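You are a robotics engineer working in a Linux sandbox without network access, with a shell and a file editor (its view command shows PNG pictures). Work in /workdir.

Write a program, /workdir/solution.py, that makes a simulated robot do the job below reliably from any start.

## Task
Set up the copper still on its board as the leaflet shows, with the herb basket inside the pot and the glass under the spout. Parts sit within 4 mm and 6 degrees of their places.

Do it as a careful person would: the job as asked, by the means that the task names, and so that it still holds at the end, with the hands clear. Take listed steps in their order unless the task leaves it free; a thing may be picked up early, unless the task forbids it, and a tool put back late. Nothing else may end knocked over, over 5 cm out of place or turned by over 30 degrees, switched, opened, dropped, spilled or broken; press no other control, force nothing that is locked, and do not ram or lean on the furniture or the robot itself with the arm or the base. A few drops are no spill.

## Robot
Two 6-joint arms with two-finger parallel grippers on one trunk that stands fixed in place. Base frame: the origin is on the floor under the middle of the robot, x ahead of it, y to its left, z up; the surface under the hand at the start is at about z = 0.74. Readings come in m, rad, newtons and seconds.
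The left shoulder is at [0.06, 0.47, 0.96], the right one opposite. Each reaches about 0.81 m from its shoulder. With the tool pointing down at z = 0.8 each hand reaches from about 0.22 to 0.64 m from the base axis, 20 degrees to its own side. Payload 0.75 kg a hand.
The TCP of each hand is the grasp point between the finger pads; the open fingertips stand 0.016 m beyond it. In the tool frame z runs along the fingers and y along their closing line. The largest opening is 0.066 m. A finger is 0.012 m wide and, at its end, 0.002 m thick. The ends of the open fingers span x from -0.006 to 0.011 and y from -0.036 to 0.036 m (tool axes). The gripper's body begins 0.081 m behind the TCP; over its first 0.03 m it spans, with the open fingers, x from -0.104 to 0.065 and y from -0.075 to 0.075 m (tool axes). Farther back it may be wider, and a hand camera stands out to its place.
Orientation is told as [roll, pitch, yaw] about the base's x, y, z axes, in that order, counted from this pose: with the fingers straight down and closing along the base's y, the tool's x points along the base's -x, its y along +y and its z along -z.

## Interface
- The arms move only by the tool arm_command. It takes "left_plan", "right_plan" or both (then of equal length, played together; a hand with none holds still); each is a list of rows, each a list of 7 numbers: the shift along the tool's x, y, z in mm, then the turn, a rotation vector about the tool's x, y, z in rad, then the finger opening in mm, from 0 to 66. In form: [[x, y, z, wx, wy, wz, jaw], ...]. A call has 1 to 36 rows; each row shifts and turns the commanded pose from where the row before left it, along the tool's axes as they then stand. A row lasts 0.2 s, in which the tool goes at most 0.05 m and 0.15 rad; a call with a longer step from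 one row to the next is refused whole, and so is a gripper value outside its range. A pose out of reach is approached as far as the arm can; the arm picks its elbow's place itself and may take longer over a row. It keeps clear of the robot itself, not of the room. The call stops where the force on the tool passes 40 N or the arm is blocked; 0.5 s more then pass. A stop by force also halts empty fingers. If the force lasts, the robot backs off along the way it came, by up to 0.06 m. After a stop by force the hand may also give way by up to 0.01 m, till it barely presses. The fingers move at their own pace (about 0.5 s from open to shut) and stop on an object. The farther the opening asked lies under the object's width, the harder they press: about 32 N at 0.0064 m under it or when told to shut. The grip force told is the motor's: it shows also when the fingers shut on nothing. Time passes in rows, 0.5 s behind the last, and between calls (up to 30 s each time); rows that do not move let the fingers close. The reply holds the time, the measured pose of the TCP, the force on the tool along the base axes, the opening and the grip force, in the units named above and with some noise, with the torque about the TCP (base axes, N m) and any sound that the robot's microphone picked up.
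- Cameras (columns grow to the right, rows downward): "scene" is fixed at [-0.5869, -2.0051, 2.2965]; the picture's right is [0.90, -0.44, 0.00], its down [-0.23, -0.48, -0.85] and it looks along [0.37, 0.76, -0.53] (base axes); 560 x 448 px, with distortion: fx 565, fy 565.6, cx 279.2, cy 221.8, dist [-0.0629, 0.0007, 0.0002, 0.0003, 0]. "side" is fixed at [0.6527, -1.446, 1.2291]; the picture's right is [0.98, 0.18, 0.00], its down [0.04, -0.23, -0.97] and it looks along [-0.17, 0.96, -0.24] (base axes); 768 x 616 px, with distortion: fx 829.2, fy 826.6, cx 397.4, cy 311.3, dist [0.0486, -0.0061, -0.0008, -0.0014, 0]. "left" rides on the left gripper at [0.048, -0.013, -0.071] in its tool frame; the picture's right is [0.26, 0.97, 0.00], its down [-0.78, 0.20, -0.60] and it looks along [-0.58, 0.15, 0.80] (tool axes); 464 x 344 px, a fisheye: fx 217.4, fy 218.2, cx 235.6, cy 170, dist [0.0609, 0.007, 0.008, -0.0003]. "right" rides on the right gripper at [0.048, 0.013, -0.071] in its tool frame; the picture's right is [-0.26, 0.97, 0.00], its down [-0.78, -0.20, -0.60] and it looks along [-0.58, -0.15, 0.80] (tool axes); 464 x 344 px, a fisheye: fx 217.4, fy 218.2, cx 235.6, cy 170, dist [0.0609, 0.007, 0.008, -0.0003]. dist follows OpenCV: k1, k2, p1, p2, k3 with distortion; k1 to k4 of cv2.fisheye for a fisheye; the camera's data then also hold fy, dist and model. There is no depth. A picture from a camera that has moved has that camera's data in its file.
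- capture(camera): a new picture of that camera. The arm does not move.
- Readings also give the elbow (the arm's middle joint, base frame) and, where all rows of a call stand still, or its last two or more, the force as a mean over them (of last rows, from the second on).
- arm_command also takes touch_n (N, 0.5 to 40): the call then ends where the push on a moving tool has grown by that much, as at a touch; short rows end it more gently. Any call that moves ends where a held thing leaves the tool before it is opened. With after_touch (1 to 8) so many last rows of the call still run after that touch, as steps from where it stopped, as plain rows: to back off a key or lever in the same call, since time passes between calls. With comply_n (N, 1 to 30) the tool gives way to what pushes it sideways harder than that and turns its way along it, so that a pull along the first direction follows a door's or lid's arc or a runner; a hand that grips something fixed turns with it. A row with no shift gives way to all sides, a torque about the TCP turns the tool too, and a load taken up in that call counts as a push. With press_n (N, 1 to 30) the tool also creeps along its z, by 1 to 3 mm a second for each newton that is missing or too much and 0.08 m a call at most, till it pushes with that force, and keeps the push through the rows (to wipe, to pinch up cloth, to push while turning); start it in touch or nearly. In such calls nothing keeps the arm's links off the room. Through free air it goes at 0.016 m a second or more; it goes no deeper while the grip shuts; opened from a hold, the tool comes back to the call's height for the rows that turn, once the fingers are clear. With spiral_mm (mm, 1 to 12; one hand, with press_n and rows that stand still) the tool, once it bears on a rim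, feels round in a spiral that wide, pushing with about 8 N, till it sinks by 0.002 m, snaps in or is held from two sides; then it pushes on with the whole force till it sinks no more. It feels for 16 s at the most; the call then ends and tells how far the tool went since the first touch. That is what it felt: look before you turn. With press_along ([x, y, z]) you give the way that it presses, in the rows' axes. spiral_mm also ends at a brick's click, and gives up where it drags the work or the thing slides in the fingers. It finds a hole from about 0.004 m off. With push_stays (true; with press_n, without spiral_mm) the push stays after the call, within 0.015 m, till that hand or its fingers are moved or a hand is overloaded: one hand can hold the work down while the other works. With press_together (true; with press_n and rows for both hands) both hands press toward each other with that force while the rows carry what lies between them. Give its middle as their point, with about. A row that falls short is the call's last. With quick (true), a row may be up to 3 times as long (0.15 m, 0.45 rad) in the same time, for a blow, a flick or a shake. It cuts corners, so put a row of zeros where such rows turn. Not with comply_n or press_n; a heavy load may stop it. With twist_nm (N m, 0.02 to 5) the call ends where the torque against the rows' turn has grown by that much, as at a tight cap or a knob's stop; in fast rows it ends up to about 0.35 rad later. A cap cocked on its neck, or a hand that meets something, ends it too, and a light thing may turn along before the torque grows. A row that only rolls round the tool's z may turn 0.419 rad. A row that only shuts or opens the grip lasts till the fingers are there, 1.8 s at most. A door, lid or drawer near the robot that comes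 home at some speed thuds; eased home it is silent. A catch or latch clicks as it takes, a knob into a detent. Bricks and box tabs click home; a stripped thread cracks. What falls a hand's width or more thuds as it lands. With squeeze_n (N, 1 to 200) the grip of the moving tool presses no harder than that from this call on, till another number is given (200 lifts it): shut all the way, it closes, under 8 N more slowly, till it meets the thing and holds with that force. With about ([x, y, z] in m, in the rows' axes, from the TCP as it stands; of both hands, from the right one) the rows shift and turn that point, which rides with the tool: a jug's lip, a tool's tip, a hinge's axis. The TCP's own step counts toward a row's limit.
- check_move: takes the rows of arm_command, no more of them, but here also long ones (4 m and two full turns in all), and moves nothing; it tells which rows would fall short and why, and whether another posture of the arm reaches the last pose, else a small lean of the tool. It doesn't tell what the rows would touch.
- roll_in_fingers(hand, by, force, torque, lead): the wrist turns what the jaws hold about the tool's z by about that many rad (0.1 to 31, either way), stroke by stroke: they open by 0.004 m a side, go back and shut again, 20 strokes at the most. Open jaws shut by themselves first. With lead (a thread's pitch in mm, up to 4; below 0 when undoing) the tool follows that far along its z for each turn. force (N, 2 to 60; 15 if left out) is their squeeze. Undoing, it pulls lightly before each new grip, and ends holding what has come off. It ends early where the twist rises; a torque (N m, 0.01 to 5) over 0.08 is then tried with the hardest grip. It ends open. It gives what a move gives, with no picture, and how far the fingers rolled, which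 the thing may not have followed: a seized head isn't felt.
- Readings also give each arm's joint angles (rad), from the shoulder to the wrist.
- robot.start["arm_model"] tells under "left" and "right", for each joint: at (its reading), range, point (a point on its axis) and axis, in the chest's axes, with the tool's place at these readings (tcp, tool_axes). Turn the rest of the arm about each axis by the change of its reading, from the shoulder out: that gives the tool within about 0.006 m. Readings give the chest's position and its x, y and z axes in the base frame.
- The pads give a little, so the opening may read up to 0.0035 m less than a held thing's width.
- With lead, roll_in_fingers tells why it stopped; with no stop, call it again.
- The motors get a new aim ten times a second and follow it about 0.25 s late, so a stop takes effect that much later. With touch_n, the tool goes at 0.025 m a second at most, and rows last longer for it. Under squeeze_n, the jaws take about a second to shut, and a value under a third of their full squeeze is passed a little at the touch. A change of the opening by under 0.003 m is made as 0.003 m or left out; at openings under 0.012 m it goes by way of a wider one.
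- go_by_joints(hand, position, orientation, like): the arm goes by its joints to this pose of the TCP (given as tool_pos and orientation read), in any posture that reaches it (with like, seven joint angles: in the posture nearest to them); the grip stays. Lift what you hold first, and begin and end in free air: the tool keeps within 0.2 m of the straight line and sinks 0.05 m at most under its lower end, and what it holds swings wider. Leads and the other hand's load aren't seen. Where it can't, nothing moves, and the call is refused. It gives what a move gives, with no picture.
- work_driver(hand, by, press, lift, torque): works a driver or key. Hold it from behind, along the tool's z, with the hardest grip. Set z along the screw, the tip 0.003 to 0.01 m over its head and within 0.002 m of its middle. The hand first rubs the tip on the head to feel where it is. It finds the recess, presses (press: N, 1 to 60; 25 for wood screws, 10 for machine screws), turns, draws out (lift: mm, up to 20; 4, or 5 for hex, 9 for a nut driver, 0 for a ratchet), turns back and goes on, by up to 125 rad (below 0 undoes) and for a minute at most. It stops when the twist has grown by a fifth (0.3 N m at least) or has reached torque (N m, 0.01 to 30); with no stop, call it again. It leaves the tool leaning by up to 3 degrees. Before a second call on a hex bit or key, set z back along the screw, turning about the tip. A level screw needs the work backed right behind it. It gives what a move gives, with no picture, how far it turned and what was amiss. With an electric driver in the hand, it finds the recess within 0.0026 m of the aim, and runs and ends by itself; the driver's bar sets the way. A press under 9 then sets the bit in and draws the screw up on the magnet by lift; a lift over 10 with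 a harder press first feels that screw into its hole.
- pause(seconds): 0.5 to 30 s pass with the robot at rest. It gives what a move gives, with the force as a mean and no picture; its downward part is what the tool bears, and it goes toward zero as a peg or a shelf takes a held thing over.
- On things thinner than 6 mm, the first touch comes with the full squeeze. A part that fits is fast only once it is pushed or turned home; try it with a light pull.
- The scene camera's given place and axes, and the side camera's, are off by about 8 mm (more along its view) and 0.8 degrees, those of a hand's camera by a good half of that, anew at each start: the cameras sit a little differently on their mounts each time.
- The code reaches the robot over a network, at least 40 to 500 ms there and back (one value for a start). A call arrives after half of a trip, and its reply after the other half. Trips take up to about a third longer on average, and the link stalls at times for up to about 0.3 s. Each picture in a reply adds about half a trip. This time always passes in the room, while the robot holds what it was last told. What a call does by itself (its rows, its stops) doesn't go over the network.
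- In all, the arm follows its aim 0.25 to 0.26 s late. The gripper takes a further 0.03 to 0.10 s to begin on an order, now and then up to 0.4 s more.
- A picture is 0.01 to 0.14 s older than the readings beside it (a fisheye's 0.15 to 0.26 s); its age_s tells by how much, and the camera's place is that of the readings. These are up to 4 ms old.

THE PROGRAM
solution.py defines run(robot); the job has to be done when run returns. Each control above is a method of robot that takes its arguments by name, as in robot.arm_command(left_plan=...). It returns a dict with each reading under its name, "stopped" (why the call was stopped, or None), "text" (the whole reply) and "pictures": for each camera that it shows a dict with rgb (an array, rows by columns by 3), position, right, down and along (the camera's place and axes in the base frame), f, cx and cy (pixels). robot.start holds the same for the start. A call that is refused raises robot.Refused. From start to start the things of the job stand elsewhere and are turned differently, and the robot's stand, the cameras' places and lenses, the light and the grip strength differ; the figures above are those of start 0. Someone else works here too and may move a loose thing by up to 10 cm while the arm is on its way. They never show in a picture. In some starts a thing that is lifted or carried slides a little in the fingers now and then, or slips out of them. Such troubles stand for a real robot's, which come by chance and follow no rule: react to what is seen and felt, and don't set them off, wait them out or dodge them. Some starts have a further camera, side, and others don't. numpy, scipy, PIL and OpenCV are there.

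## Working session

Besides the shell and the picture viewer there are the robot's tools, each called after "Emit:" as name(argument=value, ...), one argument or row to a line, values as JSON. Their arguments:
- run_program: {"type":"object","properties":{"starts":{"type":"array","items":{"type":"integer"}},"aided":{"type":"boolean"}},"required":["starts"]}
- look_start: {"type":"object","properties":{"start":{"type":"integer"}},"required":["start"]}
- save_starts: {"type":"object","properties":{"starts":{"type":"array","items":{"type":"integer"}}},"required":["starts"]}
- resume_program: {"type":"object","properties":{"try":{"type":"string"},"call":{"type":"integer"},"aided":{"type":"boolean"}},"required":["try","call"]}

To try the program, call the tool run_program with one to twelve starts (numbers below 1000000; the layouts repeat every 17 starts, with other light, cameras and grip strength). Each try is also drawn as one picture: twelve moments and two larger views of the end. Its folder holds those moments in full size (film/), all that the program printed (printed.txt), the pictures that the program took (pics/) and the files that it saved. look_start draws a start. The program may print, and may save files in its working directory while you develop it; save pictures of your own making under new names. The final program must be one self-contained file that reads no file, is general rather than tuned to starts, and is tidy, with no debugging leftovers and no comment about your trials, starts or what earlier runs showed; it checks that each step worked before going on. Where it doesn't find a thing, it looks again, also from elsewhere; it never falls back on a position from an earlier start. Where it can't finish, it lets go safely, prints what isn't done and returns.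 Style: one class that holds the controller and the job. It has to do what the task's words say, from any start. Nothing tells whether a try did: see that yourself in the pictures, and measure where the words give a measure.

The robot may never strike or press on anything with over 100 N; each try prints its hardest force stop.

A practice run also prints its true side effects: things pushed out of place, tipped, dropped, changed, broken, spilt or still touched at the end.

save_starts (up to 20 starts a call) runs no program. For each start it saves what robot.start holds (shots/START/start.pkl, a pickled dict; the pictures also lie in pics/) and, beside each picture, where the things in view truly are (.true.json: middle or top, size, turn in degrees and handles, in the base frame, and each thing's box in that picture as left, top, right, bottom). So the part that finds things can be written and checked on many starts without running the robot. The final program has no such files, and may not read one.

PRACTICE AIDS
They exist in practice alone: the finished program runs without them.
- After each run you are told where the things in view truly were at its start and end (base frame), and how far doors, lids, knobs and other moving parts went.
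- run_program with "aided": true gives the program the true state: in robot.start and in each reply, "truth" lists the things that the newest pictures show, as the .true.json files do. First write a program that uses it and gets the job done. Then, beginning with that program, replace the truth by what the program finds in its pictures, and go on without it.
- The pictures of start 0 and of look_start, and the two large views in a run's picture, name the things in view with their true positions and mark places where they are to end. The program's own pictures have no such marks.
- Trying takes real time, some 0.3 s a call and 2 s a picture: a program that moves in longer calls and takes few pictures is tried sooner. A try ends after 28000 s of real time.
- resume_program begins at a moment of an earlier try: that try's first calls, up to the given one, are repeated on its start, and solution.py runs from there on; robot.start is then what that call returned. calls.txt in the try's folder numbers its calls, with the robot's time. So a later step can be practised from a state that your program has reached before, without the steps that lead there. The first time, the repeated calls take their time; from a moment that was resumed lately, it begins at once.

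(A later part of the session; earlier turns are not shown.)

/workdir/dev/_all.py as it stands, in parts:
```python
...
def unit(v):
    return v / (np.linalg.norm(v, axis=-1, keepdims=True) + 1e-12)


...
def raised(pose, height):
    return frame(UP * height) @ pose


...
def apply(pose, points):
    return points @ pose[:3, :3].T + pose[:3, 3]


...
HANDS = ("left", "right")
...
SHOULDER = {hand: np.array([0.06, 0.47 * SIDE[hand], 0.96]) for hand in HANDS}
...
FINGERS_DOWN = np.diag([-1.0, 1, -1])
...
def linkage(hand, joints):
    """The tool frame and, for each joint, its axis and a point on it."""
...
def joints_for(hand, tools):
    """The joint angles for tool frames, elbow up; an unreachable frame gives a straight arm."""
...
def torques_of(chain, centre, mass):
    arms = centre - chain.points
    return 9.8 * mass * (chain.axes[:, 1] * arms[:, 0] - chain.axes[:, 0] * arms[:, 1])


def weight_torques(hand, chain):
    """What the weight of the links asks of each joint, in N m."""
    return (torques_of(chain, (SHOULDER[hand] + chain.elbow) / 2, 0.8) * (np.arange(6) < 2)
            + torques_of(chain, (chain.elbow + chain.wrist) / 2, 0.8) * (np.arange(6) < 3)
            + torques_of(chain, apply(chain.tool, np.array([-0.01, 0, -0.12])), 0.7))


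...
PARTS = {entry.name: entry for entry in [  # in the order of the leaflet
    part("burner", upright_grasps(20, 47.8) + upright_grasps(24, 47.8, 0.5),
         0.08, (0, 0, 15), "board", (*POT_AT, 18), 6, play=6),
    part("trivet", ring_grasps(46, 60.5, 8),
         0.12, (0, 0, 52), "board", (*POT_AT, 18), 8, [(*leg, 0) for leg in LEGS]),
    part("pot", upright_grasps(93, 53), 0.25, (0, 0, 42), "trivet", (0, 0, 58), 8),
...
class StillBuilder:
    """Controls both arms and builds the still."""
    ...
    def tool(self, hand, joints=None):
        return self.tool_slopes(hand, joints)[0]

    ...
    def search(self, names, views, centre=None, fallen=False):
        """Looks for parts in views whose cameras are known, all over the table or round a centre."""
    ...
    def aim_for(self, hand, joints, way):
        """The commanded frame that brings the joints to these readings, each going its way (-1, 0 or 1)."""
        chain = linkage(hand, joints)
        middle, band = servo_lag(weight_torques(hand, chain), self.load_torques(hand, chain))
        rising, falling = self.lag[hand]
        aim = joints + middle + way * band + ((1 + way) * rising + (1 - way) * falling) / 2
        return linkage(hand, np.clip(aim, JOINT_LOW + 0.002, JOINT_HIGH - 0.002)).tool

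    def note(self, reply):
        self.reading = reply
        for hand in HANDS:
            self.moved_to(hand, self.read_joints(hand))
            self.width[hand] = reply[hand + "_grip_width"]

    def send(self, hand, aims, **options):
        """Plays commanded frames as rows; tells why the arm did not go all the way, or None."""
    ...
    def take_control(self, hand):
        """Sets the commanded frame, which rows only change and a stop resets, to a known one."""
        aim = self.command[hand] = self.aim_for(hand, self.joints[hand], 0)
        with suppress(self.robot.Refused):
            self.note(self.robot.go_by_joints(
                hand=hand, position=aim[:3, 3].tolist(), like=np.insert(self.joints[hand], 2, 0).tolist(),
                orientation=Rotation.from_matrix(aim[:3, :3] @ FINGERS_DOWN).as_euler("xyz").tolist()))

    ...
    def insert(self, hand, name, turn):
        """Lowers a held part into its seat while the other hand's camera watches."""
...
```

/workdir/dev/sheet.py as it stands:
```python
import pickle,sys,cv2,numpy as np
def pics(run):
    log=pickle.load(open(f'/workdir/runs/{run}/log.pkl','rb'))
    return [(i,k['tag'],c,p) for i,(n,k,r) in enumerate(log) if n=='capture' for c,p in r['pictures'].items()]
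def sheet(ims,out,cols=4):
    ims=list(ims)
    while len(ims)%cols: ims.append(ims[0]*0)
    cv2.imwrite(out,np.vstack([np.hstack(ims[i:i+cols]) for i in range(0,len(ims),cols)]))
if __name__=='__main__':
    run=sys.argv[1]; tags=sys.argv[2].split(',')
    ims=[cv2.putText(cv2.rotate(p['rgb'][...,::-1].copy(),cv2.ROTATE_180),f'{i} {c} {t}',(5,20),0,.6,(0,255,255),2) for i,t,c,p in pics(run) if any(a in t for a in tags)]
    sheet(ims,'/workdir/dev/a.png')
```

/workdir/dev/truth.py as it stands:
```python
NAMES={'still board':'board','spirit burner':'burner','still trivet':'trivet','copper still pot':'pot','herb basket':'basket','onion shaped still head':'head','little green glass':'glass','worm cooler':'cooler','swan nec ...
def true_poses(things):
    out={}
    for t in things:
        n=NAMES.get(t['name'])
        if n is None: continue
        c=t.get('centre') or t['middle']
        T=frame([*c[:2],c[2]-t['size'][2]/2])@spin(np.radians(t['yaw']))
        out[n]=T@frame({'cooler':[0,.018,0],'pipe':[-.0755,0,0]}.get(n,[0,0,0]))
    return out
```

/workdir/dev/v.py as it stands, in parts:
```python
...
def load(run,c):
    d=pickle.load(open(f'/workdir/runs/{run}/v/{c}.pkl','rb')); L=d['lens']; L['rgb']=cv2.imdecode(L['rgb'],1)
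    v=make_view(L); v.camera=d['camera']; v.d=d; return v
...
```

```bash
cd /workdir/dev; export OMP_NUM_THREADS=1 OPENBLAS_NUM_THREADS=1; cat > k2.py <<'E'
from lib import *
import re,os
for f in sorted(glob.glob('/workdir/runs/01[5-9]*/st/drives.pkl')+glob.glob('/workdir/runs/02*/st/drives.pkl')):
    run=f.split('/')[3]; D=pickle.load(open(f,'rb'))
    stops=[(int(l.split()[0]),re.search(r'row (\d+)',l)[1]) for l in open(f'/workdir/runs/{run}/log.txt') if '!!' in l and 'force on the tool' in l]
    ok=[d for d in D if 'F' in d]
    F=np.array([np.linalg.norm(d['F']) for d in ok]); 
    print(run,len(D),'F median %.0f p95 %.0f'%(np.median(F),np.percentile(F,95)),'min q3 %.2f'%min(d['want'][2] for d in D),'stops',len(stops))
    for n,row in stops[:(9 if run.endswith('21') else 4)]:
        d=[d for d in D if d['n']<n][-1]; print('   ',n,row,d['hand'][0],d['load'],d['pace'],d['q0'],(d['want']-d['q0']))
E
python k2.py; cat k1.py
```

```text
015_start12 224 F median 6 p95 16 min q3 0.93 stops 0
015_start3 376 F median 7 p95 15 min q3 0.83 stops 4
    211 6 r pot 0.75 [ 0.66  0.93  1.2   1.7   0.47 -2.08] [ 0.18 -0.26  0.19 -3.07  0.7   3.97]
    214 5 r pot 0.75 [ 0.66  0.92  1.16  1.46  0.48 -1.79] [-0.38 -0.48  0.66  0.3   0.17 -0.48]
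    217 9 r pot 0.75 [ 0.66  0.91  1.16  1.42  0.47 -1.73] [-0.5  -0.11 -0.04 -0.26  0.91 -0.26]
    220 6 r pot 0.75 [ 0.53  0.9   1.1   1.27  0.74 -1.69] [ 0.15 -0.5   0.78 -3.38 -0.22  3.94]
015_start5 326 F median 6 p95 16 min q3 0.78 stops 0
015_start7 127 F median 6 p95 13 min q3 0.98 stops 0
016_start17 380 F median 8 p95 20 min q3 0.87 stops 0
016_start19 405 F median 6 p95 16 min q3 0.99 stops 0
016_start21 421 F median 6 p95 17 min q3 0.68 stops 3
    154 4 l trivet 0.5 [ 0.78  1.08  0.69 -0.27  0.69  0.35] [-0.   -0.   -0.02 -0.    0.01  0.  ]
    160 3 l trivet 0.75 [ 0.78  1.06  0.69 -0.29  0.68  0.38] [-0.08 -0.57  1.18  1.32  0.03 -2.33]
    162 4 l trivet 0.375 [ 0.78  1.05  0.72 -0.29  0.69  0.37] [-0.08 -0.55  1.15  1.32  0.03 -2.33]
016_start24 335 F median 6 p95 16 min q3 0.88 stops 0
016_start25 33 F median 4 p95 11 min q3 0.99 stops 0
016_start27 311 F median 7 p95 18 min q3 0.74 stops 0
016_start31 107 F median 6 p95 14 min q3 0.99 stops 0
017_start26 24 F median 5 p95 13 min q3 0.99 stops 0
018_start18 324 F median 7 p95 17 min q3 0.72 stops 0
018_start21 175 F median 7 p95 21 min q3 0.70 stops 35
    202 3 l pot 0.5 [ 0.71  0.96  0.69  0.41  0.69 -0.53] [ 0.   -0.02  0.02 -0.   -0.01  0.  ]
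    207 5 l pot 0.75 [ 0.72  0.95  0.73  0.4   0.66 -0.54] [ 0.09 -0.06  0.04 -0.49 -0.06  0.68]
    211 7 l pot 0.75 [ 0.76  0.92  0.78  0.17  0.59 -0.24] [-0.09 -0.23  0.66  0.5   0.98 -2.07]
    215 6 l pot 0.75 [ 0.76  0.92  0.74  0.15  0.68 -0.25] [-0.13 -0.59  1.39  1.12  0.14 -1.92]
    246 5 r pot 0.5 [ 1.07  0.95  1.13  1.34  0.53 -1.65] [ 0.   -0.03  0.   -0.05  0.01  0.06]
    248 4 r pot 0.25 [ 1.07  0.94  1.13  1.31  0.54 -1.58] [ 0.   -0.03  0.   -0.02 -0.   -0.01]
    252 5 r pot 0.75 [ 1.09  0.93  1.14  1.33  0.53 -1.63] [-0.56 -0.22  0.08 -0.18  0.1   0.18]
    285 6 r pot 0.75 [ 1.09  0.89  1.06  0.5   0.5  -0.68] [-0.31 -0.2   0.06 -0.94  0.1   1.29]
    287 5 r pot 0.375 [ 1.09  0.89  0.99  0.43  0.62 -0.57] [-0.31 -0.2   0.12 -0.86 -0.01  1.18]
018_start23 238 F median 6 p95 13 min q3 0.99 stops 0
018_start31 242 F median 6 p95 14 min q3 0.99 stops 0
from lib import *
def jac(h,q):
    c=linkage(h,q); return np.c_[np.cross(c.axes,c.tool[:3,3]-c.points),c.axes].T
for run in sorted(glob.glob('/workdir/runs/01[68]_*/st/drives.pkl')):
  for h in HANDS:
    D=[d for d in pickle.load(open(run,'rb')) if 'q1' in d and d['hand']==h]
    if len(D)<30: continue
    A=[];b=[]
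    for d in D:
        dq=joints_for(h,d['cmd'])-d['q1']; G=np.linalg.inv(jac(h,d['q1']).T)[:3]
        A.append(np.c_[G*dq,G]); b.append(d['F'])
    A=np.concatenate(A); b=np.concatenate(b); x=np.linalg.lstsq(A,b,rcond=None)[0]
    print(run[14:25],h[0],len(D),'K',x[:6].round(0),'off',x[6:].round(2),'rms %.1f -> %.1f'%(b.std(),(A@x-b).std()))
```

```bash
cd /workdir; cat dev/build.py; cat > dev/tail_x.py <<'E'
import pickle
np.set_printoptions(precision=2,suppress=True,linewidth=200)
def run(robot):
    B=StillBuilder.__new__(StillBuilder); B.__dict__.update(pickle.load(open('/workdir/runs/018_start21/st/c284.pkl','rb'))[0]); B.robot=robot
    h='right'
    def jac(q):
        c=linkage(h,q); return np.c_[np.cross(c.axes,c.tool[:3,3]-c.points),c.axes].T
    def show(tag,why):
        r=B.reading; w=np.r_[r[h+'_force'],r[h+'_moment']]; q=B.joints[h]
        print(tag,'STOP' if why else '',np.round(q,3).tolist(),'F %.0f'%np.linalg.norm(w[:3]),'tau',jac(q).T@w)
    for j,s in [(1,-1),(2,1),(2,-1),(1,-1),(0,-1),(0,1),(3,1),(3,-1),(4,1),(4,-1),(1,-1),(1,1)]:
        q=B.joints[h].copy(); way=np.zeros(6); way[j]=s
        aims=[B.aim_for(h,q+way*d,way) for d in (0.004,0.008,0.012,0.012,0.012)]
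        show(f'j{j}{s:+d}',B.send(h,aims))
        B.send(h,[B.aim_for(h,B.joints[h],0)]*2)
    show('rest',None)
    for k in range(3):
        T=raised(linkage(h,B.joints[h]).tool,0.03)
        try:
            B.note(robot.go_by_joints(hand=h,position=T[:3,3].tolist(),like=np.insert(B.joints[h],2,0).tolist(),orientation=Rotation.from_matrix(T[:3,:3]@FINGERS_DOWN).as_euler('xyz').tolist()))
            show('gbj',B.reading['stopped']); print(B.reading['t'],B.reading['stopped'])
        except robot.Refused as e: print(e)
E
python dev/build.py tail_x.py
```

```text
import glob,sys
src=''.join(open(f).read() for f in sorted(glob.glob('/workdir/src/*.py')))
tail=''.join(open('/workdir/dev/'+f).read()+'\n' for f in sys.argv[1:])
open('/workdir/solution.py','w').write(src+('\n\n'+tail if tail else ''))
```

Emit:
resume_program(
  try="018_start21",
  call=284,
  aided=true,
)

```text
start 21: the program ran to its end; ended at 741 s after 27 calls; force stops 7, the hardest at 40 N; side effects: hs pot is still touched; picture: runs/019_start21/film.png
truly, at the start (base frame, m): still board middle [0.506, -0.004, 0.798], turned 164.0 degrees; spirit burner middle [0.582, 0.183, 0.761], turned 67.0 degrees; still trivet middle [0.539, 0.523, 0.773], turned 113.0 degrees; copper still pot middle [0.417, 0.26, 0.792], turned 13.0 degrees; herb basket middle [0.691, 0.379, 0.772], turned 70.0 degrees; onion shaped still head middle [0.583, 0.296, 0.791], turned -76.0 degrees; little green glass middle [0.29, -0.106, 0.767], turned -141.0 degrees; worm cooler middle [0.466, -0.344, 0.788], turned -91.0 degrees; swan neck pipe middle [0.621, -0.287, 0.82], turned -89.0 degrees; dial thermometer middle [0.499, -0.251, 0.761], turned 179.0 degrees; thermometer holder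 middle [0.465, -0.185, 0.753], turned -90.0 degrees; pipe rest middle [0.621, -0.292, 0.791], turned -89.0 degrees
truly, at the end (base frame, m): still board middle [0.507, -0.006, 0.798], turned 165.0 degrees; spirit burner middle [0.577, -0.043, 0.779], turned -32.0 degrees; still trivet middle [0.577, -0.043, 0.791], turned 45.0 degrees; copper still pot middle [0.325, 0.158, 0.798], turned 129.0 degrees; herb basket middle [0.691, 0.379, 0.772], turned 70.0 degrees; onion shaped still head middle [0.583, 0.296, 0.791], turned -76.0 degrees; little green glass middle [0.29, -0.106, 0.767], turned -141.0 degrees; worm cooler middle [0.466, -0.344, 0.788], turned -91.0 degrees; swan neck pipe middle [0.621, -0.287, 0.82], turned -89.0 degrees; dial thermometer middle [0.499, -0.251, 0.761], turned 179.0 degrees; thermometer holder middle [0.465, -0.185, 0.753], turned -90.0 degrees
j1-1  [1.086, 0.891, 1.058, 0.51, 0.499, -0.681] F 16 tau [-0.51  8.22  3.39 -0.5   0.21 -0.03]
j2+1  [1.086, 0.891, 1.069, 0.521, 0.485, -0.666] F 10 tau [-0.93  2.15 -0.26 -0.06 -0.73  0.02]
j2-1  [1.087, 0.892, 1.06, 0.529, 0.483, -0.659] F 18 tau [ 0.91  4.97  6.22 -0.62  3.08 -0.12]
j1-1  [1.087, 0.89, 1.059, 0.545, 0.47, -0.66] F 38 tau [-2.56  5.58 -3.09 -0.21 -3.38 -0.11]
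j0-1  [1.07, 0.89, 1.055, 0.569, 0.462, -0.663] F 3 tau [ 0.25  2.21  1.71 -0.25  0.74 -0.1 ]
j0+1  [1.088, 0.889, 1.054, 0.583, 0.453, -0.659] F 15 tau [-1.75  1.92 -1.37 -0.13 -1.31 -0.04]
j3+1  [1.089, 0.89, 1.051, 0.607, 0.451, -0.657] F 6 tau [-0.1   1.84  0.22 -0.23 -0.09 -0.15]
j3-1  [1.088, 0.89, 1.049, 0.607, 0.455, -0.644] F 15 tau [ 0.2   4.23  5.23 -0.46  2.33  0.06]
j4+1  [1.089, 0.89, 1.047, 0.61, 0.463, -0.631] F 4 tau [-0.48  3.24  2.28 -0.24  0.82  0.05]
j4-1  [1.089, 0.891, 1.044, 0.628, 0.451, -0.634] F 3 tau [ 0.52  2.51  1.53 -0.28  0.7  -0.14]
j1-1  [1.088, 0.89, 1.044, 0.638, 0.441, -0.632] F 35 tau [-3.12  7.   -1.38 -0.34 -2.68 -0.08]
j1+1  [1.089, 0.904, 1.05, 0.668, 0.428, -0.641] F 1 tau [ 0.23 -0.36 -0.09 -0.13  0.3  -0.15]
rest  [1.089, 0.904, 1.051, 0.677, 0.425, -0.64] F 16 tau [-1.61  1.97 -1.31 -0.2  -1.24 -0.14]
gbj  [1.089, 0.905, 1.049, 0.6, 0.472, -0.559] F 9 tau [ 0.12  5.43  4.04 -0.43  1.12  0.02]
738.5 None
gbj  [1.089, 0.902, 1.045, 0.545, 0.518, -0.501] F 6 tau [ 0.49  3.68  2.51 -0.25  0.54 -0.03]
739.7 None
gbj  [1.091, 0.897, 1.037, 0.497, 0.561, -0.455] F 6 tau [ 0.38  3.44  1.68 -0.24  0.   -0.1 ]
740.9 None
```

```bash
cd /workdir; cat > dev/tail_x.py <<'E'
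import pickle
np.set_printoptions(precision=2,suppress=True,linewidth=200)
def run(robot):
    B=StillBuilder.__new__(StillBuilder); B.__dict__.update(pickle.load(open('/workdir/runs/018_start21/st/c284.pkl','rb'))[0]); B.robot=robot
    h='right'
    def show(tag,why):
        r=B.reading; q=B.joints[h]; F=np.array(r[h+'_force']); u=unit((linkage(h,q).wrist-SHOULDER[h]))
        print(tag,'STOP '+why[11:17] if why else '',np.round(q,3).tolist(),'F %.0f rad %.0f'%(np.linalg.norm(F),F@u))
    q0=B.joints[h].copy(); print(B.lag[h]*1e3, [k for k in B.reading if 'force' in k])
    def go(q,way,n=8):
        a=B.joints[h].copy(); return B.send(h,[B.aim_for(h,a+(q-a)*t,np.array(way)) for t in np.r_[np.linspace(0,1,n),1,1]])
    up=q0+[0,-.15,0,0,.1,0]
    for e in (-1,0,1,-2):
        show(f'lift el{e}',go(up,[0,-1,e,0,1,0])); show('  back',go(q0+[0,-.02,0,0,0,0],[0,1,1,0,-1,0]))
    show('lift',go(up,[0,-1,-1,0,1,0]))
    for s in (1,0,-1):
        show(f'bend sh{s}',go(up+[0,0,.1,0,-.05,0],[0,s,1,0,-1,0])); show('  back',go(up,[0,-1,-1,0,1,0]))
    T=raised(B.aim_for(h,up+[0,-.2,.4,0,0,0],0),0.0)
    B.note(robot.go_by_joints(hand=h,position=T[:3,3].tolist(),like=np.insert(B.joints[h],2,0).tolist(),orientation=Rotation.from_matrix(T[:3,:3]@FINGERS_DOWN).as_euler('xyz').tolist()))
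    show('gbj',B.reading['stopped']); print(B.reading['text'][-700:])
E
python dev/build.py tail_x.py
```

```text
(no output)
```

Emit:
resume_program(
  try="018_start21",
  call=284,
  aided=true,
)

```text
start 21: the program ran to its end; ended at 744 s after 21 calls; force stops 5, the hardest at 40 N; side effects: hs pot is still touched; picture: runs/020_start21/film.png
truly, at the start (base frame, m): still board middle [0.506, -0.004, 0.798], turned 164.0 degrees; spirit burner middle [0.582, 0.183, 0.761], turned 67.0 degrees; still trivet middle [0.539, 0.523, 0.773], turned 113.0 degrees; copper still pot middle [0.417, 0.26, 0.792], turned 13.0 degrees; herb basket middle [0.691, 0.379, 0.772], turned 70.0 degrees; onion shaped still head middle [0.583, 0.296, 0.791], turned -76.0 degrees; little green glass middle [0.29, -0.106, 0.767], turned -141.0 degrees; worm cooler middle [0.466, -0.344, 0.788], turned -91.0 degrees; swan neck pipe middle [0.621, -0.287, 0.82], turned -89.0 degrees; dial thermometer middle [0.499, -0.251, 0.761], turned 179.0 degrees; thermometer holder middle [0.465, -0.185, 0.753], turned -90.0 degrees; pipe rest middle [0.621, -0.292, 0.791], turned -89.0 degrees
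truly, at the end (base frame, m): still board middle [0.507, -0.006, 0.798], turned 165.0 degrees; spirit burner middle [0.577, -0.043, 0.779], turned -32.0 degrees; still trivet middle [0.577, -0.043, 0.791], turned 45.0 degrees; copper still pot middle [0.283, 0.069, 0.833], turned 141.0 degrees; herb basket middle [0.691, 0.379, 0.772], turned 70.0 degrees; onion shaped still head middle [0.583, 0.296, 0.791], turned -76.0 degrees; little green glass middle [0.29, -0.106, 0.767], turned -141.0 degrees; worm cooler middle [0.466, -0.344, 0.788], turned -91.0 degrees; swan neck pipe middle [0.621, -0.287, 0.82], turned -89.0 degrees; dial thermometer middle [0.499, -0.251, 0.761], turned 179.0 degrees; thermometer holder middle [0.465, -0.185, 0.753], turned -90.0 degrees
[[ 5.69  0.24  5.88 -4.25 -2.91  0.1 ]
 [-6.   -1.    6.87  4.48  0.89  4.23]] ['left_force', 'left_grip_force', 'right_force', 'right_grip_force']
lift el-1 STOP row 7  [1.086, 0.892, 1.054, 0.521, 0.547, -0.688] F 5 rad -3
  back  [1.085, 0.896, 1.057, 0.511, 0.504, -0.678] F 4 rad 3
lift el0 STOP row 5  [1.086, 0.897, 1.055, 0.518, 0.529, -0.673] F 20 rad -20
  back  [1.086, 0.897, 1.057, 0.5, 0.508, -0.667] F 15 rad -15
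lift el1 STOP row 5  [1.085, 0.896, 1.057, 0.514, 0.526, -0.676] F 6 rad -5
  back  [1.085, 0.898, 1.056, 0.511, 0.501, -0.68] F 13 rad 13
lift el-2 STOP row 6  [1.086, 0.897, 1.048, 0.519, 0.544, -0.677] F 7 rad -5
  back  [1.085, 0.901, 1.051, 0.52, 0.501, -0.688] F 13 rad 13
lift STOP row 6  [1.087, 0.9, 1.051, 0.529, 0.524, -0.679] F 5 rad -4
bend sh1  [1.086, 0.804, 1.154, 0.514, 0.547, -0.682] F 30 rad 26
  back  [1.086, 0.749, 1.056, 0.506, 0.601, -0.672] F 15 rad -6
bend sh0  [1.086, 0.747, 1.164, 0.53, 0.545, -0.697] F 19 rad 18
  back  [1.085, 0.746, 1.063, 0.514, 0.596, -0.681] F 12 rad -2
bend sh-1  [1.085, 0.745, 1.159, 0.519, 0.549, -0.685] F 26 rad 23
  back  [1.085, 0.743, 1.051, 0.511, 0.605, -0.679] F 15 rad -9
gbj  [1.087, 0.576, 1.448, 0.511, 0.598, -0.68] F 27 rad 23
]
left_orientation: [0.024, -0.318, -0.157]
left_force: [-0.5, -0.7, -0.6]
left_moment: [0.03, 0.06, 0.02]
left_grip_width: 0.0657
left_grip_force: 0.1
left_joint angles: [0.148, -0.583, 0.0, 2.002, -0.023, 1.405, -0.005]
left_elbow: [-0.0541, 0.487, 1.2429]
right_tool_pos: [0.2855, 0.077, 0.887]
right_orientation: [0.111, -0.63, 1.38]
right_force: [12.4, 22.0, -8.6]
right_moment: [-0.29, 0.06, 0.2]
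right_grip_width: 0.0528
right_grip_force: 32.0
right_joint angles: [1.086, 0.579, 0.0, 1.443, 0.513, 0.6, -0.682]
right_elbow: [0.1599, -0.281, 1.1788]
chest position: [-0.0001, -0.0001, 0.9599]
chest axes: [[1.0, 0.0, 0.0], [0.0, 1.0, 0.0], [0.0, 0.0, 1.0]]
stops so far: 12, the hardest at 40 N
```

```bash
cd /workdir/dev; export OMP_NUM_THREADS=1 OPENBLAS_NUM_THREADS=1; cat > k3.py <<'E'
from lib import *
def jac(h,q):
    c=linkage(h,q); return np.c_[np.cross(c.axes,c.tool[:3,3]-c.points),c.axes].T
for run in sorted(glob.glob('/workdir/runs/01[68]_*[17]/st/drives.pkl')):
  for h in HANDS:
    D=[d for d in pickle.load(open(run,'rb')) if 'q1' in d and d['hand']==h and not d['load']]
    if len(D)<60: continue
    out=[]
    for w in (0,0.03,0.1,0.3,100):
      A=[];b=[]
      for d in D:
        q=d['q1']; dq=joints_for(h,d['cmd'])-q; J=jac(h,q); W=np.diag([1,1,1,w,w,w]); G=(W@np.linalg.solve(W@J@J.T@W+1e-3*np.eye(6),W@J))[:3]
        wt=weight_torques(h,linkage(h,q))
        A.append(np.c_[G*dq,G,G*wt]); b.append(d['F'])
      A=np.concatenate(A); b=np.concatenate(b); x=np.linalg.lstsq(A,b,rcond=None)[0]; out.append((A@x-b).std())
      if w==0: x0=x
    print(run[14:25],h[0],len(D),'K',x0[:6].round(0),'wt',x0[13:15],'rms %.1f ->'%b.std(),np.array(out))
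E
python k3.py
```

```text
016_start17 l 69 K [ -97. -111. -160. -377. -288.   -0.] wt [-0.2  -0.28] rms 4.8 -> [3.87 4.04 4.29 4.25 4.24]
016_start17 r 60 K [ -45.    7. -301. -168. -209.   -0.] wt [-0.03 -2.31] rms 4.7 -> [3.78 3.82 3.8  3.74 3.73]
016_start21 l 97 K [-106.  -96. -200. -232. -156.   -0.] wt [-0.35 -0.4 ] rms 3.9 -> [3.27 3.26 3.3  3.28 3.27]
016_start21 r 83 K [-126. -133. -181. -292. -272.   -0.] wt [-0.52 -2.14] rms 5.0 -> [4.49 4.48 4.55 4.5  4.49]
016_start27 l 79 K [-223. -170. -209. -489. -268.   -0.] wt [-0.32 -1.43] rms 4.7 -> [3.98 4.03 4.2  4.14 4.13]
016_start27 r 65 K [-246.   13. -147. -298. -164.   -0.] wt [-0.02  0.63] rms 4.0 -> [3.5  3.49 3.55 3.49 3.48]
016_start31 r 64 K [ -99. -132. -433. -233. -535.   -0.] wt [-0.49  0.23] rms 4.2 -> [3.27 3.6  3.73 3.52 3.48]
018_start31 r 73 K [-119. -124. -445. -230. -441.   -0.] wt [-0.4  -2.47] rms 4.6 -> [3.44 3.56 3.77 3.61 3.58]
```

```bash
cd /workdir; python - <<'E'
s=open('dev/tail_x.py').read()
s=s[:s.index("    up=q0+")]+'''
    def gbj(q,way):
        T=B.command[h]=B.aim_for(h,q,np.array(way))
        B.note(robot.go_by_joints(hand=h,position=T[:3,3].tolist(),like=np.insert(B.joints[h],2,0).tolist(),orientation=Rotation.from_matrix(T[:3,:3]@FINGERS_DOWN).as_euler('xyz').tolist()))
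        why=B.reading['stopped']
        if why: B.take_control(h)
        return why and 'x'*11+why[:6]
    def back(): show('  back',go(q0+[0,-.005,0,0,0,0],[0,1,0,0,0,0]))
    up=q0+[0,-.12,0,0,0,0]
    show('sh only',go(up,[0,-1,0,0,0,0])); back()
    show('sh slow',go(up,[0,-1,0,0,0,0],30)); back()
    show('sh fast',go(up,[0,-1,0,0,0,0],2)); back()
    show('gbj',gbj(up,[0,-1,0,0,0,0])); back()
    show('gbj lift',gbj(up+[0,0,.04,0,.08,0],[0,-1,1,0,1,0])); back()
    show('el only',go(q0+[0,0,-.1,0,0,0],[0,0,-1,0,0,0])); back()
    show('sh+el',go(up+[0,0,.1,0,0,0],[0,-1,1,0,0,0])); back()
    show('sh+el slow',go(up+[0,0,.1,0,0,0],[0,-1,1,0,0,0],30)); back()
    show('sh+q5-',go(up+[0,0,0,0,-.05,0],[0,-1,0,0,-1,0])); back()
    show('sh+q5+',go(up+[0,0,0,0,.05,0],[0,-1,0,0,1,0])); back()
'''
open('dev/tail_x.py','w').write(s)
E
python dev/build.py tail_x.py
```

```text
(no output)
```

Emit:
resume_program(
  try="018_start21",
  call=284,
  aided=true,
)

```text
start 21: the program ran to its end; ended at 759 s after 29 calls; force stops 9, the hardest at 40 N; side effects: hs pot is still touched; picture: runs/021_start21/film.png
truly, at the start (base frame, m): still board middle [0.506, -0.004, 0.798], turned 164.0 degrees; spirit burner middle [0.582, 0.183, 0.761], turned 67.0 degrees; still trivet middle [0.539, 0.523, 0.773], turned 113.0 degrees; copper still pot middle [0.417, 0.26, 0.792], turned 13.0 degrees; herb basket middle [0.691, 0.379, 0.772], turned 70.0 degrees; onion shaped still head middle [0.583, 0.296, 0.791], turned -76.0 degrees; little green glass middle [0.29, -0.106, 0.767], turned -141.0 degrees; worm cooler middle [0.466, -0.344, 0.788], turned -91.0 degrees; swan neck pipe middle [0.621, -0.287, 0.82], turned -89.0 degrees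; dial thermometer middle [0.499, -0.251, 0.761], turned 179.0 degrees; thermometer holder middle [0.465, -0.185, 0.753], turned -90.0 degrees; pipe rest middle [0.621, -0.292, 0.791], turned -89.0 degrees
truly, at the end (base frame, m): still board middle [0.507, -0.006, 0.798], turned 165.0 degrees; spirit burner middle [0.577, -0.043, 0.779], turned -32.0 degrees; still trivet middle [0.577, -0.043, 0.791], turned 45.0 degrees; copper still pot middle [0.339, 0.156, 0.793], turned 137.0 degrees; herb basket middle [0.691, 0.379, 0.772], turned 70.0 degrees; onion shaped still head middle [0.583, 0.296, 0.791], turned -76.0 degrees; little green glass middle [0.29, -0.106, 0.767], turned -141.0 degrees; worm cooler middle [0.466, -0.344, 0.788], turned -91.0 degrees; swan neck pipe middle [0.621, -0.287, 0.82], turned -89.0 degrees; dial thermometer middle [0.499, -0.251, 0.761], turned 179.0 degrees; thermometer holder middle [0.465, -0.185, 0.753], turned -90.0 degrees
[[ 5.69  0.24  5.88 -4.25 -2.91  0.1 ]
 [-6.   -1.    6.87  4.48  0.89  4.23]] ['left_force', 'left_grip_force', 'right_force', 'right_grip_force']
sh only STOP row 6  [1.086, 0.892, 1.06, 0.52, 0.496, -0.682] F 8 rad -7
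  back  [1.086, 0.898, 1.059, 0.514, 0.492, -0.679] F 5 rad 5
sh slow STOP row 12 [1.086, 0.896, 1.058, 0.523, 0.491, -0.676] F 19 rad -19
  back  [1.086, 0.898, 1.059, 0.52, 0.494, -0.682] F 20 rad -20
sh fast STOP row 4  [1.086, 0.899, 1.056, 0.532, 0.496, -0.682] F 7 rad -6
  back  [1.088, 0.903, 1.057, 0.518, 0.491, -0.679] F 2 rad 1
gbj STOP stoppe [1.087, 0.902, 1.059, 0.524, 0.49, -0.694] F 5 rad -0
  back  [1.09, 0.904, 1.052, 0.51, 0.495, -0.675] F 3 rad 0
gbj lift STOP stoppe [1.086, 0.881, 1.078, 0.521, 0.543, -0.692] F 6 rad -5
  back  [1.086, 0.897, 1.056, 0.501, 0.504, -0.668] F 12 rad -12
el only  [1.086, 0.897, 0.954, 0.513, 0.499, -0.677] F 19 rad -19
  back  [1.086, 0.901, 1.053, 0.518, 0.494, -0.69] F 3 rad 3
sh+el STOP row 5  [1.086, 0.887, 1.083, 0.528, 0.491, -0.689] F 4 rad -0
  back  [1.086, 0.894, 1.066, 0.515, 0.496, -0.679] F 29 rad -29
sh+el slow STOP row 8  [1.086, 0.889, 1.082, 0.537, 0.489, -0.692] F 6 rad -3
  back  [1.086, 0.893, 1.072, 0.52, 0.496, -0.687] F 26 rad -25
sh+q5- STOP row 6  [1.087, 0.892, 1.068, 0.527, 0.473, -0.685] F 5 rad -2
  back  [1.088, 0.899, 1.062, 0.502, 0.494, -0.671] F 11 rad -11
sh+q5+ STOP row 6  [1.088, 0.898, 1.062, 0.52, 0.506, -0.681] F 6 rad -3
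  back  [1.089, 0.899, 1.058, 0.503, 0.502, -0.67] F 28 rad -28
```

```bash
cd /workdir/dev; export OMP_NUM_THREADS=1 OPENBLAS_NUM_THREADS=1; cat > k4.py <<'E'
from lib import *
import re
def jac(h,q):
    c=linkage(h,q); return np.c_[np.cross(c.axes,c.tool[:3,3]-c.points),c.axes].T
R=[]
for f in sorted(glob.glob('/workdir/runs/01[5-8]*/st/drives.pkl')+glob.glob('/workdir/runs/02[2-9]*/st/drives.pkl')):
    run=f.split('/')[3]; D=pickle.load(open(f,'rb'))
    stops={int(l.split()[0]) for l in open(f'/workdir/runs/{run}/log.txt') if '!!' in l and 'force on the tool' in l}
    for d in D:
        q=d['q0']; h=d['hand']
        if d['want'][1]-q[1]>-.008: continue
        c=linkage(h,q); t=weight_torques(h,c)
        if d['load']: t=t+torques_of(c,apply(c.tool@d['own'],PARTS[d['load']].centre),PARTS[d['load']].mass)
        J=jac(h,q); fr=np.array([0,2.2+.54*abs(t[1]),0,0,0,0])
        R.append((np.linalg.norm(np.linalg.pinv(J[:3].T)@fr),np.linalg.norm(np.linalg.solve(J.T,fr)[:3]),np.linalg.norm(c.tool[:3,3]-SHOULDER[h]),abs(t[1]),d['n']+1 in stops,run[:3]+run[9:],h[0],d['load'],d['n'],q[[1,2,4]]))
seen=set()
for r in sorted(R,key=lambda r:-r[0]):
    key=(r[4:8],round(r[0]/2))
    if key in seen: continue
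    seen.add(key)
    if len(seen)<36 or r[4]: print('%.0f %.0f d%.2f t%.1f'%r[:4],'STOP' if r[4] else '    ',*r[5:])
E
python k4.py
```

```text
32 31 d0.75 t9.6      01831 l head 241 [1.12 1.07 0.51]
31 30 d0.75 t8.7      01624 r None 304 [1.15 1.03 0.49]
26 30 d0.71 t10.1      0153 r pot 208 [0.97 1.18 0.47]
26 47 d0.72 t10.6 STOP 01821 l pot 210 [0.92 0.78 0.59]
26 32 d0.74 t8.9      01627 r thermometer 539 [1.16 0.98 0.48]
26 30 d0.70 t10.0 STOP 0153 r pot 210 [0.93 1.2  0.47]
26 39 d0.74 t9.0      01821 l None 81 [1.15 0.82 0.46]
26 35 d0.74 t8.9      0155 l None 76 [1.15 0.9  0.45]
25 26 d0.72 t8.4      01621 l None 269 [0.9  1.22 0.52]
25 25 d0.71 t8.2      01619 r None 65 [0.91 1.29 0.45]
25 30 d0.70 t10.1 STOP 0153 r pot 216 [0.91 1.16 0.47]
25 50 d0.73 t9.9      01821 l trivet 134 [1.08 0.71 0.64]
25 50 d0.72 t10.5 STOP 01821 l pot 214 [0.92 0.74 0.68]
24 29 d0.72 t9.1      0155 l head 290 [0.78 1.13 0.54]
24 30 d0.73 t8.3      0155 l thermometer 587 [0.72 1.03 0.46]
24 33 d0.69 t10.1      01821 r pot 282 [0.89 1.08 0.47]
24 29 d0.73 t8.6      0153 l None 255 [0.98 1.1  0.56]
24 33 d0.69 t10.1 STOP 01821 r pot 284 [0.89 1.06 0.5 ]
24 28 d0.71 t8.5      01818 r None 621 [0.97 1.11 0.38]
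24 52 d0.73 t9.9 STOP 01621 l trivet 159 [1.06 0.69 0.68]
24 27 d0.71 t8.6      01617 l basket 212 [1.03 1.19 0.5 ]
24 28 d0.72 t8.1      0155 l None 573 [0.71 1.09 0.5 ]
24 29 d0.71 t9.1      01617 l burner 62 [1.02 1.11 0.46]
24 26 d0.72 t8.2      01621 l None 375 [0.76 1.18 0.5 ]
24 28 d0.72 t8.4      01831 l None 334 [0.86 1.09 0.47]
24 41 d0.73 t8.9      01821 l None 156 [1.05 0.78 0.56]
23 31 d0.69 t9.9      01617 l pot 184 [0.79 1.12 0.53]
23 49 d0.72 t9.8      01621 l trivet 163 [1.03 0.72 0.7 ]
23 28 d0.70 t9.1      01627 l head 263 [0.93 1.18 0.48]
23 23 d0.70 t8.1      01624 r None 308 [0.98 1.37 0.65]
23 23 d0.70 t7.7      01619 r None 730 [0.61 1.29 0.49]
23 25 d0.71 t8.4      0155 l basket 220 [1.04 1.28 0.64]
23 35 d0.69 t10.2 STOP 01821 r pot 286 [0.89 0.99 0.62]
23 28 d0.72 t8.4      0153 l None 433 [0.81 1.09 0.51]
23 28 d0.69 t9.1      01627 l head 265 [0.89 1.19 0.48]
21 32 d0.68 t10.0 STOP 0153 r pot 219 [0.9  1.1  0.74]
20 52 d0.69 t10.3 STOP 01821 r pot 318 [0.87 0.7  0.94]
19 51 d0.67 t10.2 STOP 01821 r pot 342 [0.86 0.71 1.02]
```

```bash
cd /workdir; cat dev/p1.py; cat dev/ed.py; cat dev/truth.py; sed -n 1,75p src/1_geometry.py
```

```text
from lib import *
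def builder(s):
    B=StillBuilder(NS(start=pickle.load(open(f'shots/{s}/start.pkl','rb'))))
    for n,P in layout(s).items(): B.believe(n,P,spread(1,1))
    if 'rest' not in B.anchor: B.believe('rest',B.pose('pipe')@frame([.0803,0,-.012]),spread(1,1))
    for h in HANDS: B.joints[h]=joints_for(h,PARK[h])
    return B
def tl(T): return round(np.degrees(np.arccos(-T[2,2])))
if __name__=='__main__':
  for s in map(int,sys.argv[1:]):
    B=builder(s); out=[]; t=time.time()
    for n in PARTS:
        try:
            txt=n[:4]
            for leg in range(3):
                h,_,i=B.best_grasp(n); G=PARTS[n].frames[i]; B.joints[h]=joints_for(h,B.pose(n)@G)
                if n in B.held_by: B.joints[OTHER[h]]=joints_for(OTHER[h],PARK[OTHER[h]])
                B.width[h]=PARTS[n].width[i]; B.believe(n,inverse(G),spread(1,1),h); H=B.present_holds(n); w=B.best_way(n,{h:H}); P=B.seat(n) if w.stopover is None else w.stopover
                txt+=f' {h[0]}{tl(B.tool(h))}:{w.cost:.1f}'; B.joints[h]=joints_for(h,P@H[0][w.hold])
                if w.stopover is not None: txt+=' @(%.2f,%.2f,%.2f)'%tuple(P[:3,3])
                if w.stopover is None or P[2,3]<.76: B.believe(n,P,spread(1,1)); B.joints[h]=joints_for(h,PARK[h])
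                if w.stopover is None: break
        except Failure as e: txt+=' FAIL'; B.believe(n,B.seat(n),spread(1,1))
        out.append(txt)
    print(s,'%.0fs'%(time.time()-t),' | '.join(out),flush=True)
def sub(f,a,b):
    f='/workdir/src/'+[x for x in __import__('os').listdir('/workdir/src') if x.startswith(f)][0]
    s=open(f).read(); assert s.count(a)==1,(f,a,s.count(a)); open(f,'w').write(s.replace(a,b))
def rep(f,a,b,new):
    f='/workdir/src/'+[x for x in __import__('os').listdir('/workdir/src') if x.startswith(f)][0]
    s=open(f).read(); i=s.index(a); j=s.index(b,i+1) if b else len(s); open(f,'w').write(s[:i]+new+s[j:])
NAMES={'still board':'board','spirit burner':'burner','still trivet':'trivet','copper still pot':'pot','herb basket':'basket','onion shaped still head':'head','little green glass':'glass','worm cooler':'cooler','swan neck pipe':'pipe','dial thermometer':'thermometer','thermometer holder':'holder','pipe rest':'rest'}
def true_poses(things):
    out={}
    for t in things:
        n=NAMES.get(t['name'])
        if n is None: continue
        c=t.get('centre') or t['middle']
        T=frame([*c[:2],c[2]-t['size'][2]/2])@spin(np.radians(t['yaw']))
        out[n]=T@frame({'cooler':[0,.018,0],'pipe':[-.0755,0,0]}.get(n,[0,0,0]))
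    return out
"""Sets up the copper still on its board, in the order of the leaflet.

The hand cameras are matched against outline models of the parts. One Kalman
filter holds the errors of both arms and the poses of all parts. One hand
carries a part while the other hand's camera watches it go into its seat.
"""
from collections import Counter
from contextlib import suppress
from itertools import product
from types import SimpleNamespace

import cv2
import numpy as np
from scipy.interpolate import CubicSpline
from scipy.linalg import block_diag
from scipy.sparse.csgraph import dijkstra
from scipy.spatial import ConvexHull, cKDTree
from scipy.spatial.transform import Rotation

MM = 1e-3
DEG = np.pi / 180
UP = np.array([0.0, 0.0, 1.0])
TABLE = 0.74


# ---------------------------------------------------------------- frames

def unit(v):
    return v / (np.linalg.norm(v, axis=-1, keepdims=True) + 1e-12)


def skew(v):
    return np.array([[0, -v[2], v[1]], [v[2], 0, -v[0]], [-v[1], v[0], 0]])


def rotation(v):
    return cv2.Rodrigues(np.array(v, float))[0]


def frame(position=(0, 0, 0), axes=np.eye(3)):
    pose = np.eye(4)
    pose[:3, :3], pose[:3, 3] = axes, position
    return pose


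def spin(angle):
    return frame(axes=rotation([0, 0, angle]))


def raised(pose, height):
    return frame(UP * height) @ pose


def inverse(pose):
    return frame(-pose[:3, :3].T @ pose[:3, 3], pose[:3, :3].T)


def apply(pose, points):
    return points @ pose[:3, :3].T + pose[:3, 3]


def nudge(twist):
    """The frame reached by a shift and a rotation vector."""
    return frame(twist[:3], rotation(twist[3:]))


def gap(a, b):
    """The twist that nudges frame a onto frame b."""
    step = inverse(a) @ b
    return np.r_[step[:3, 3], Rotation.from_matrix(step[:3, :3]).as_rotvec()]


def carried(pose):
    """Turns a twist of a frame into the twist of `pose`, which rides on it."""
    back = pose[:3, :3].T
```

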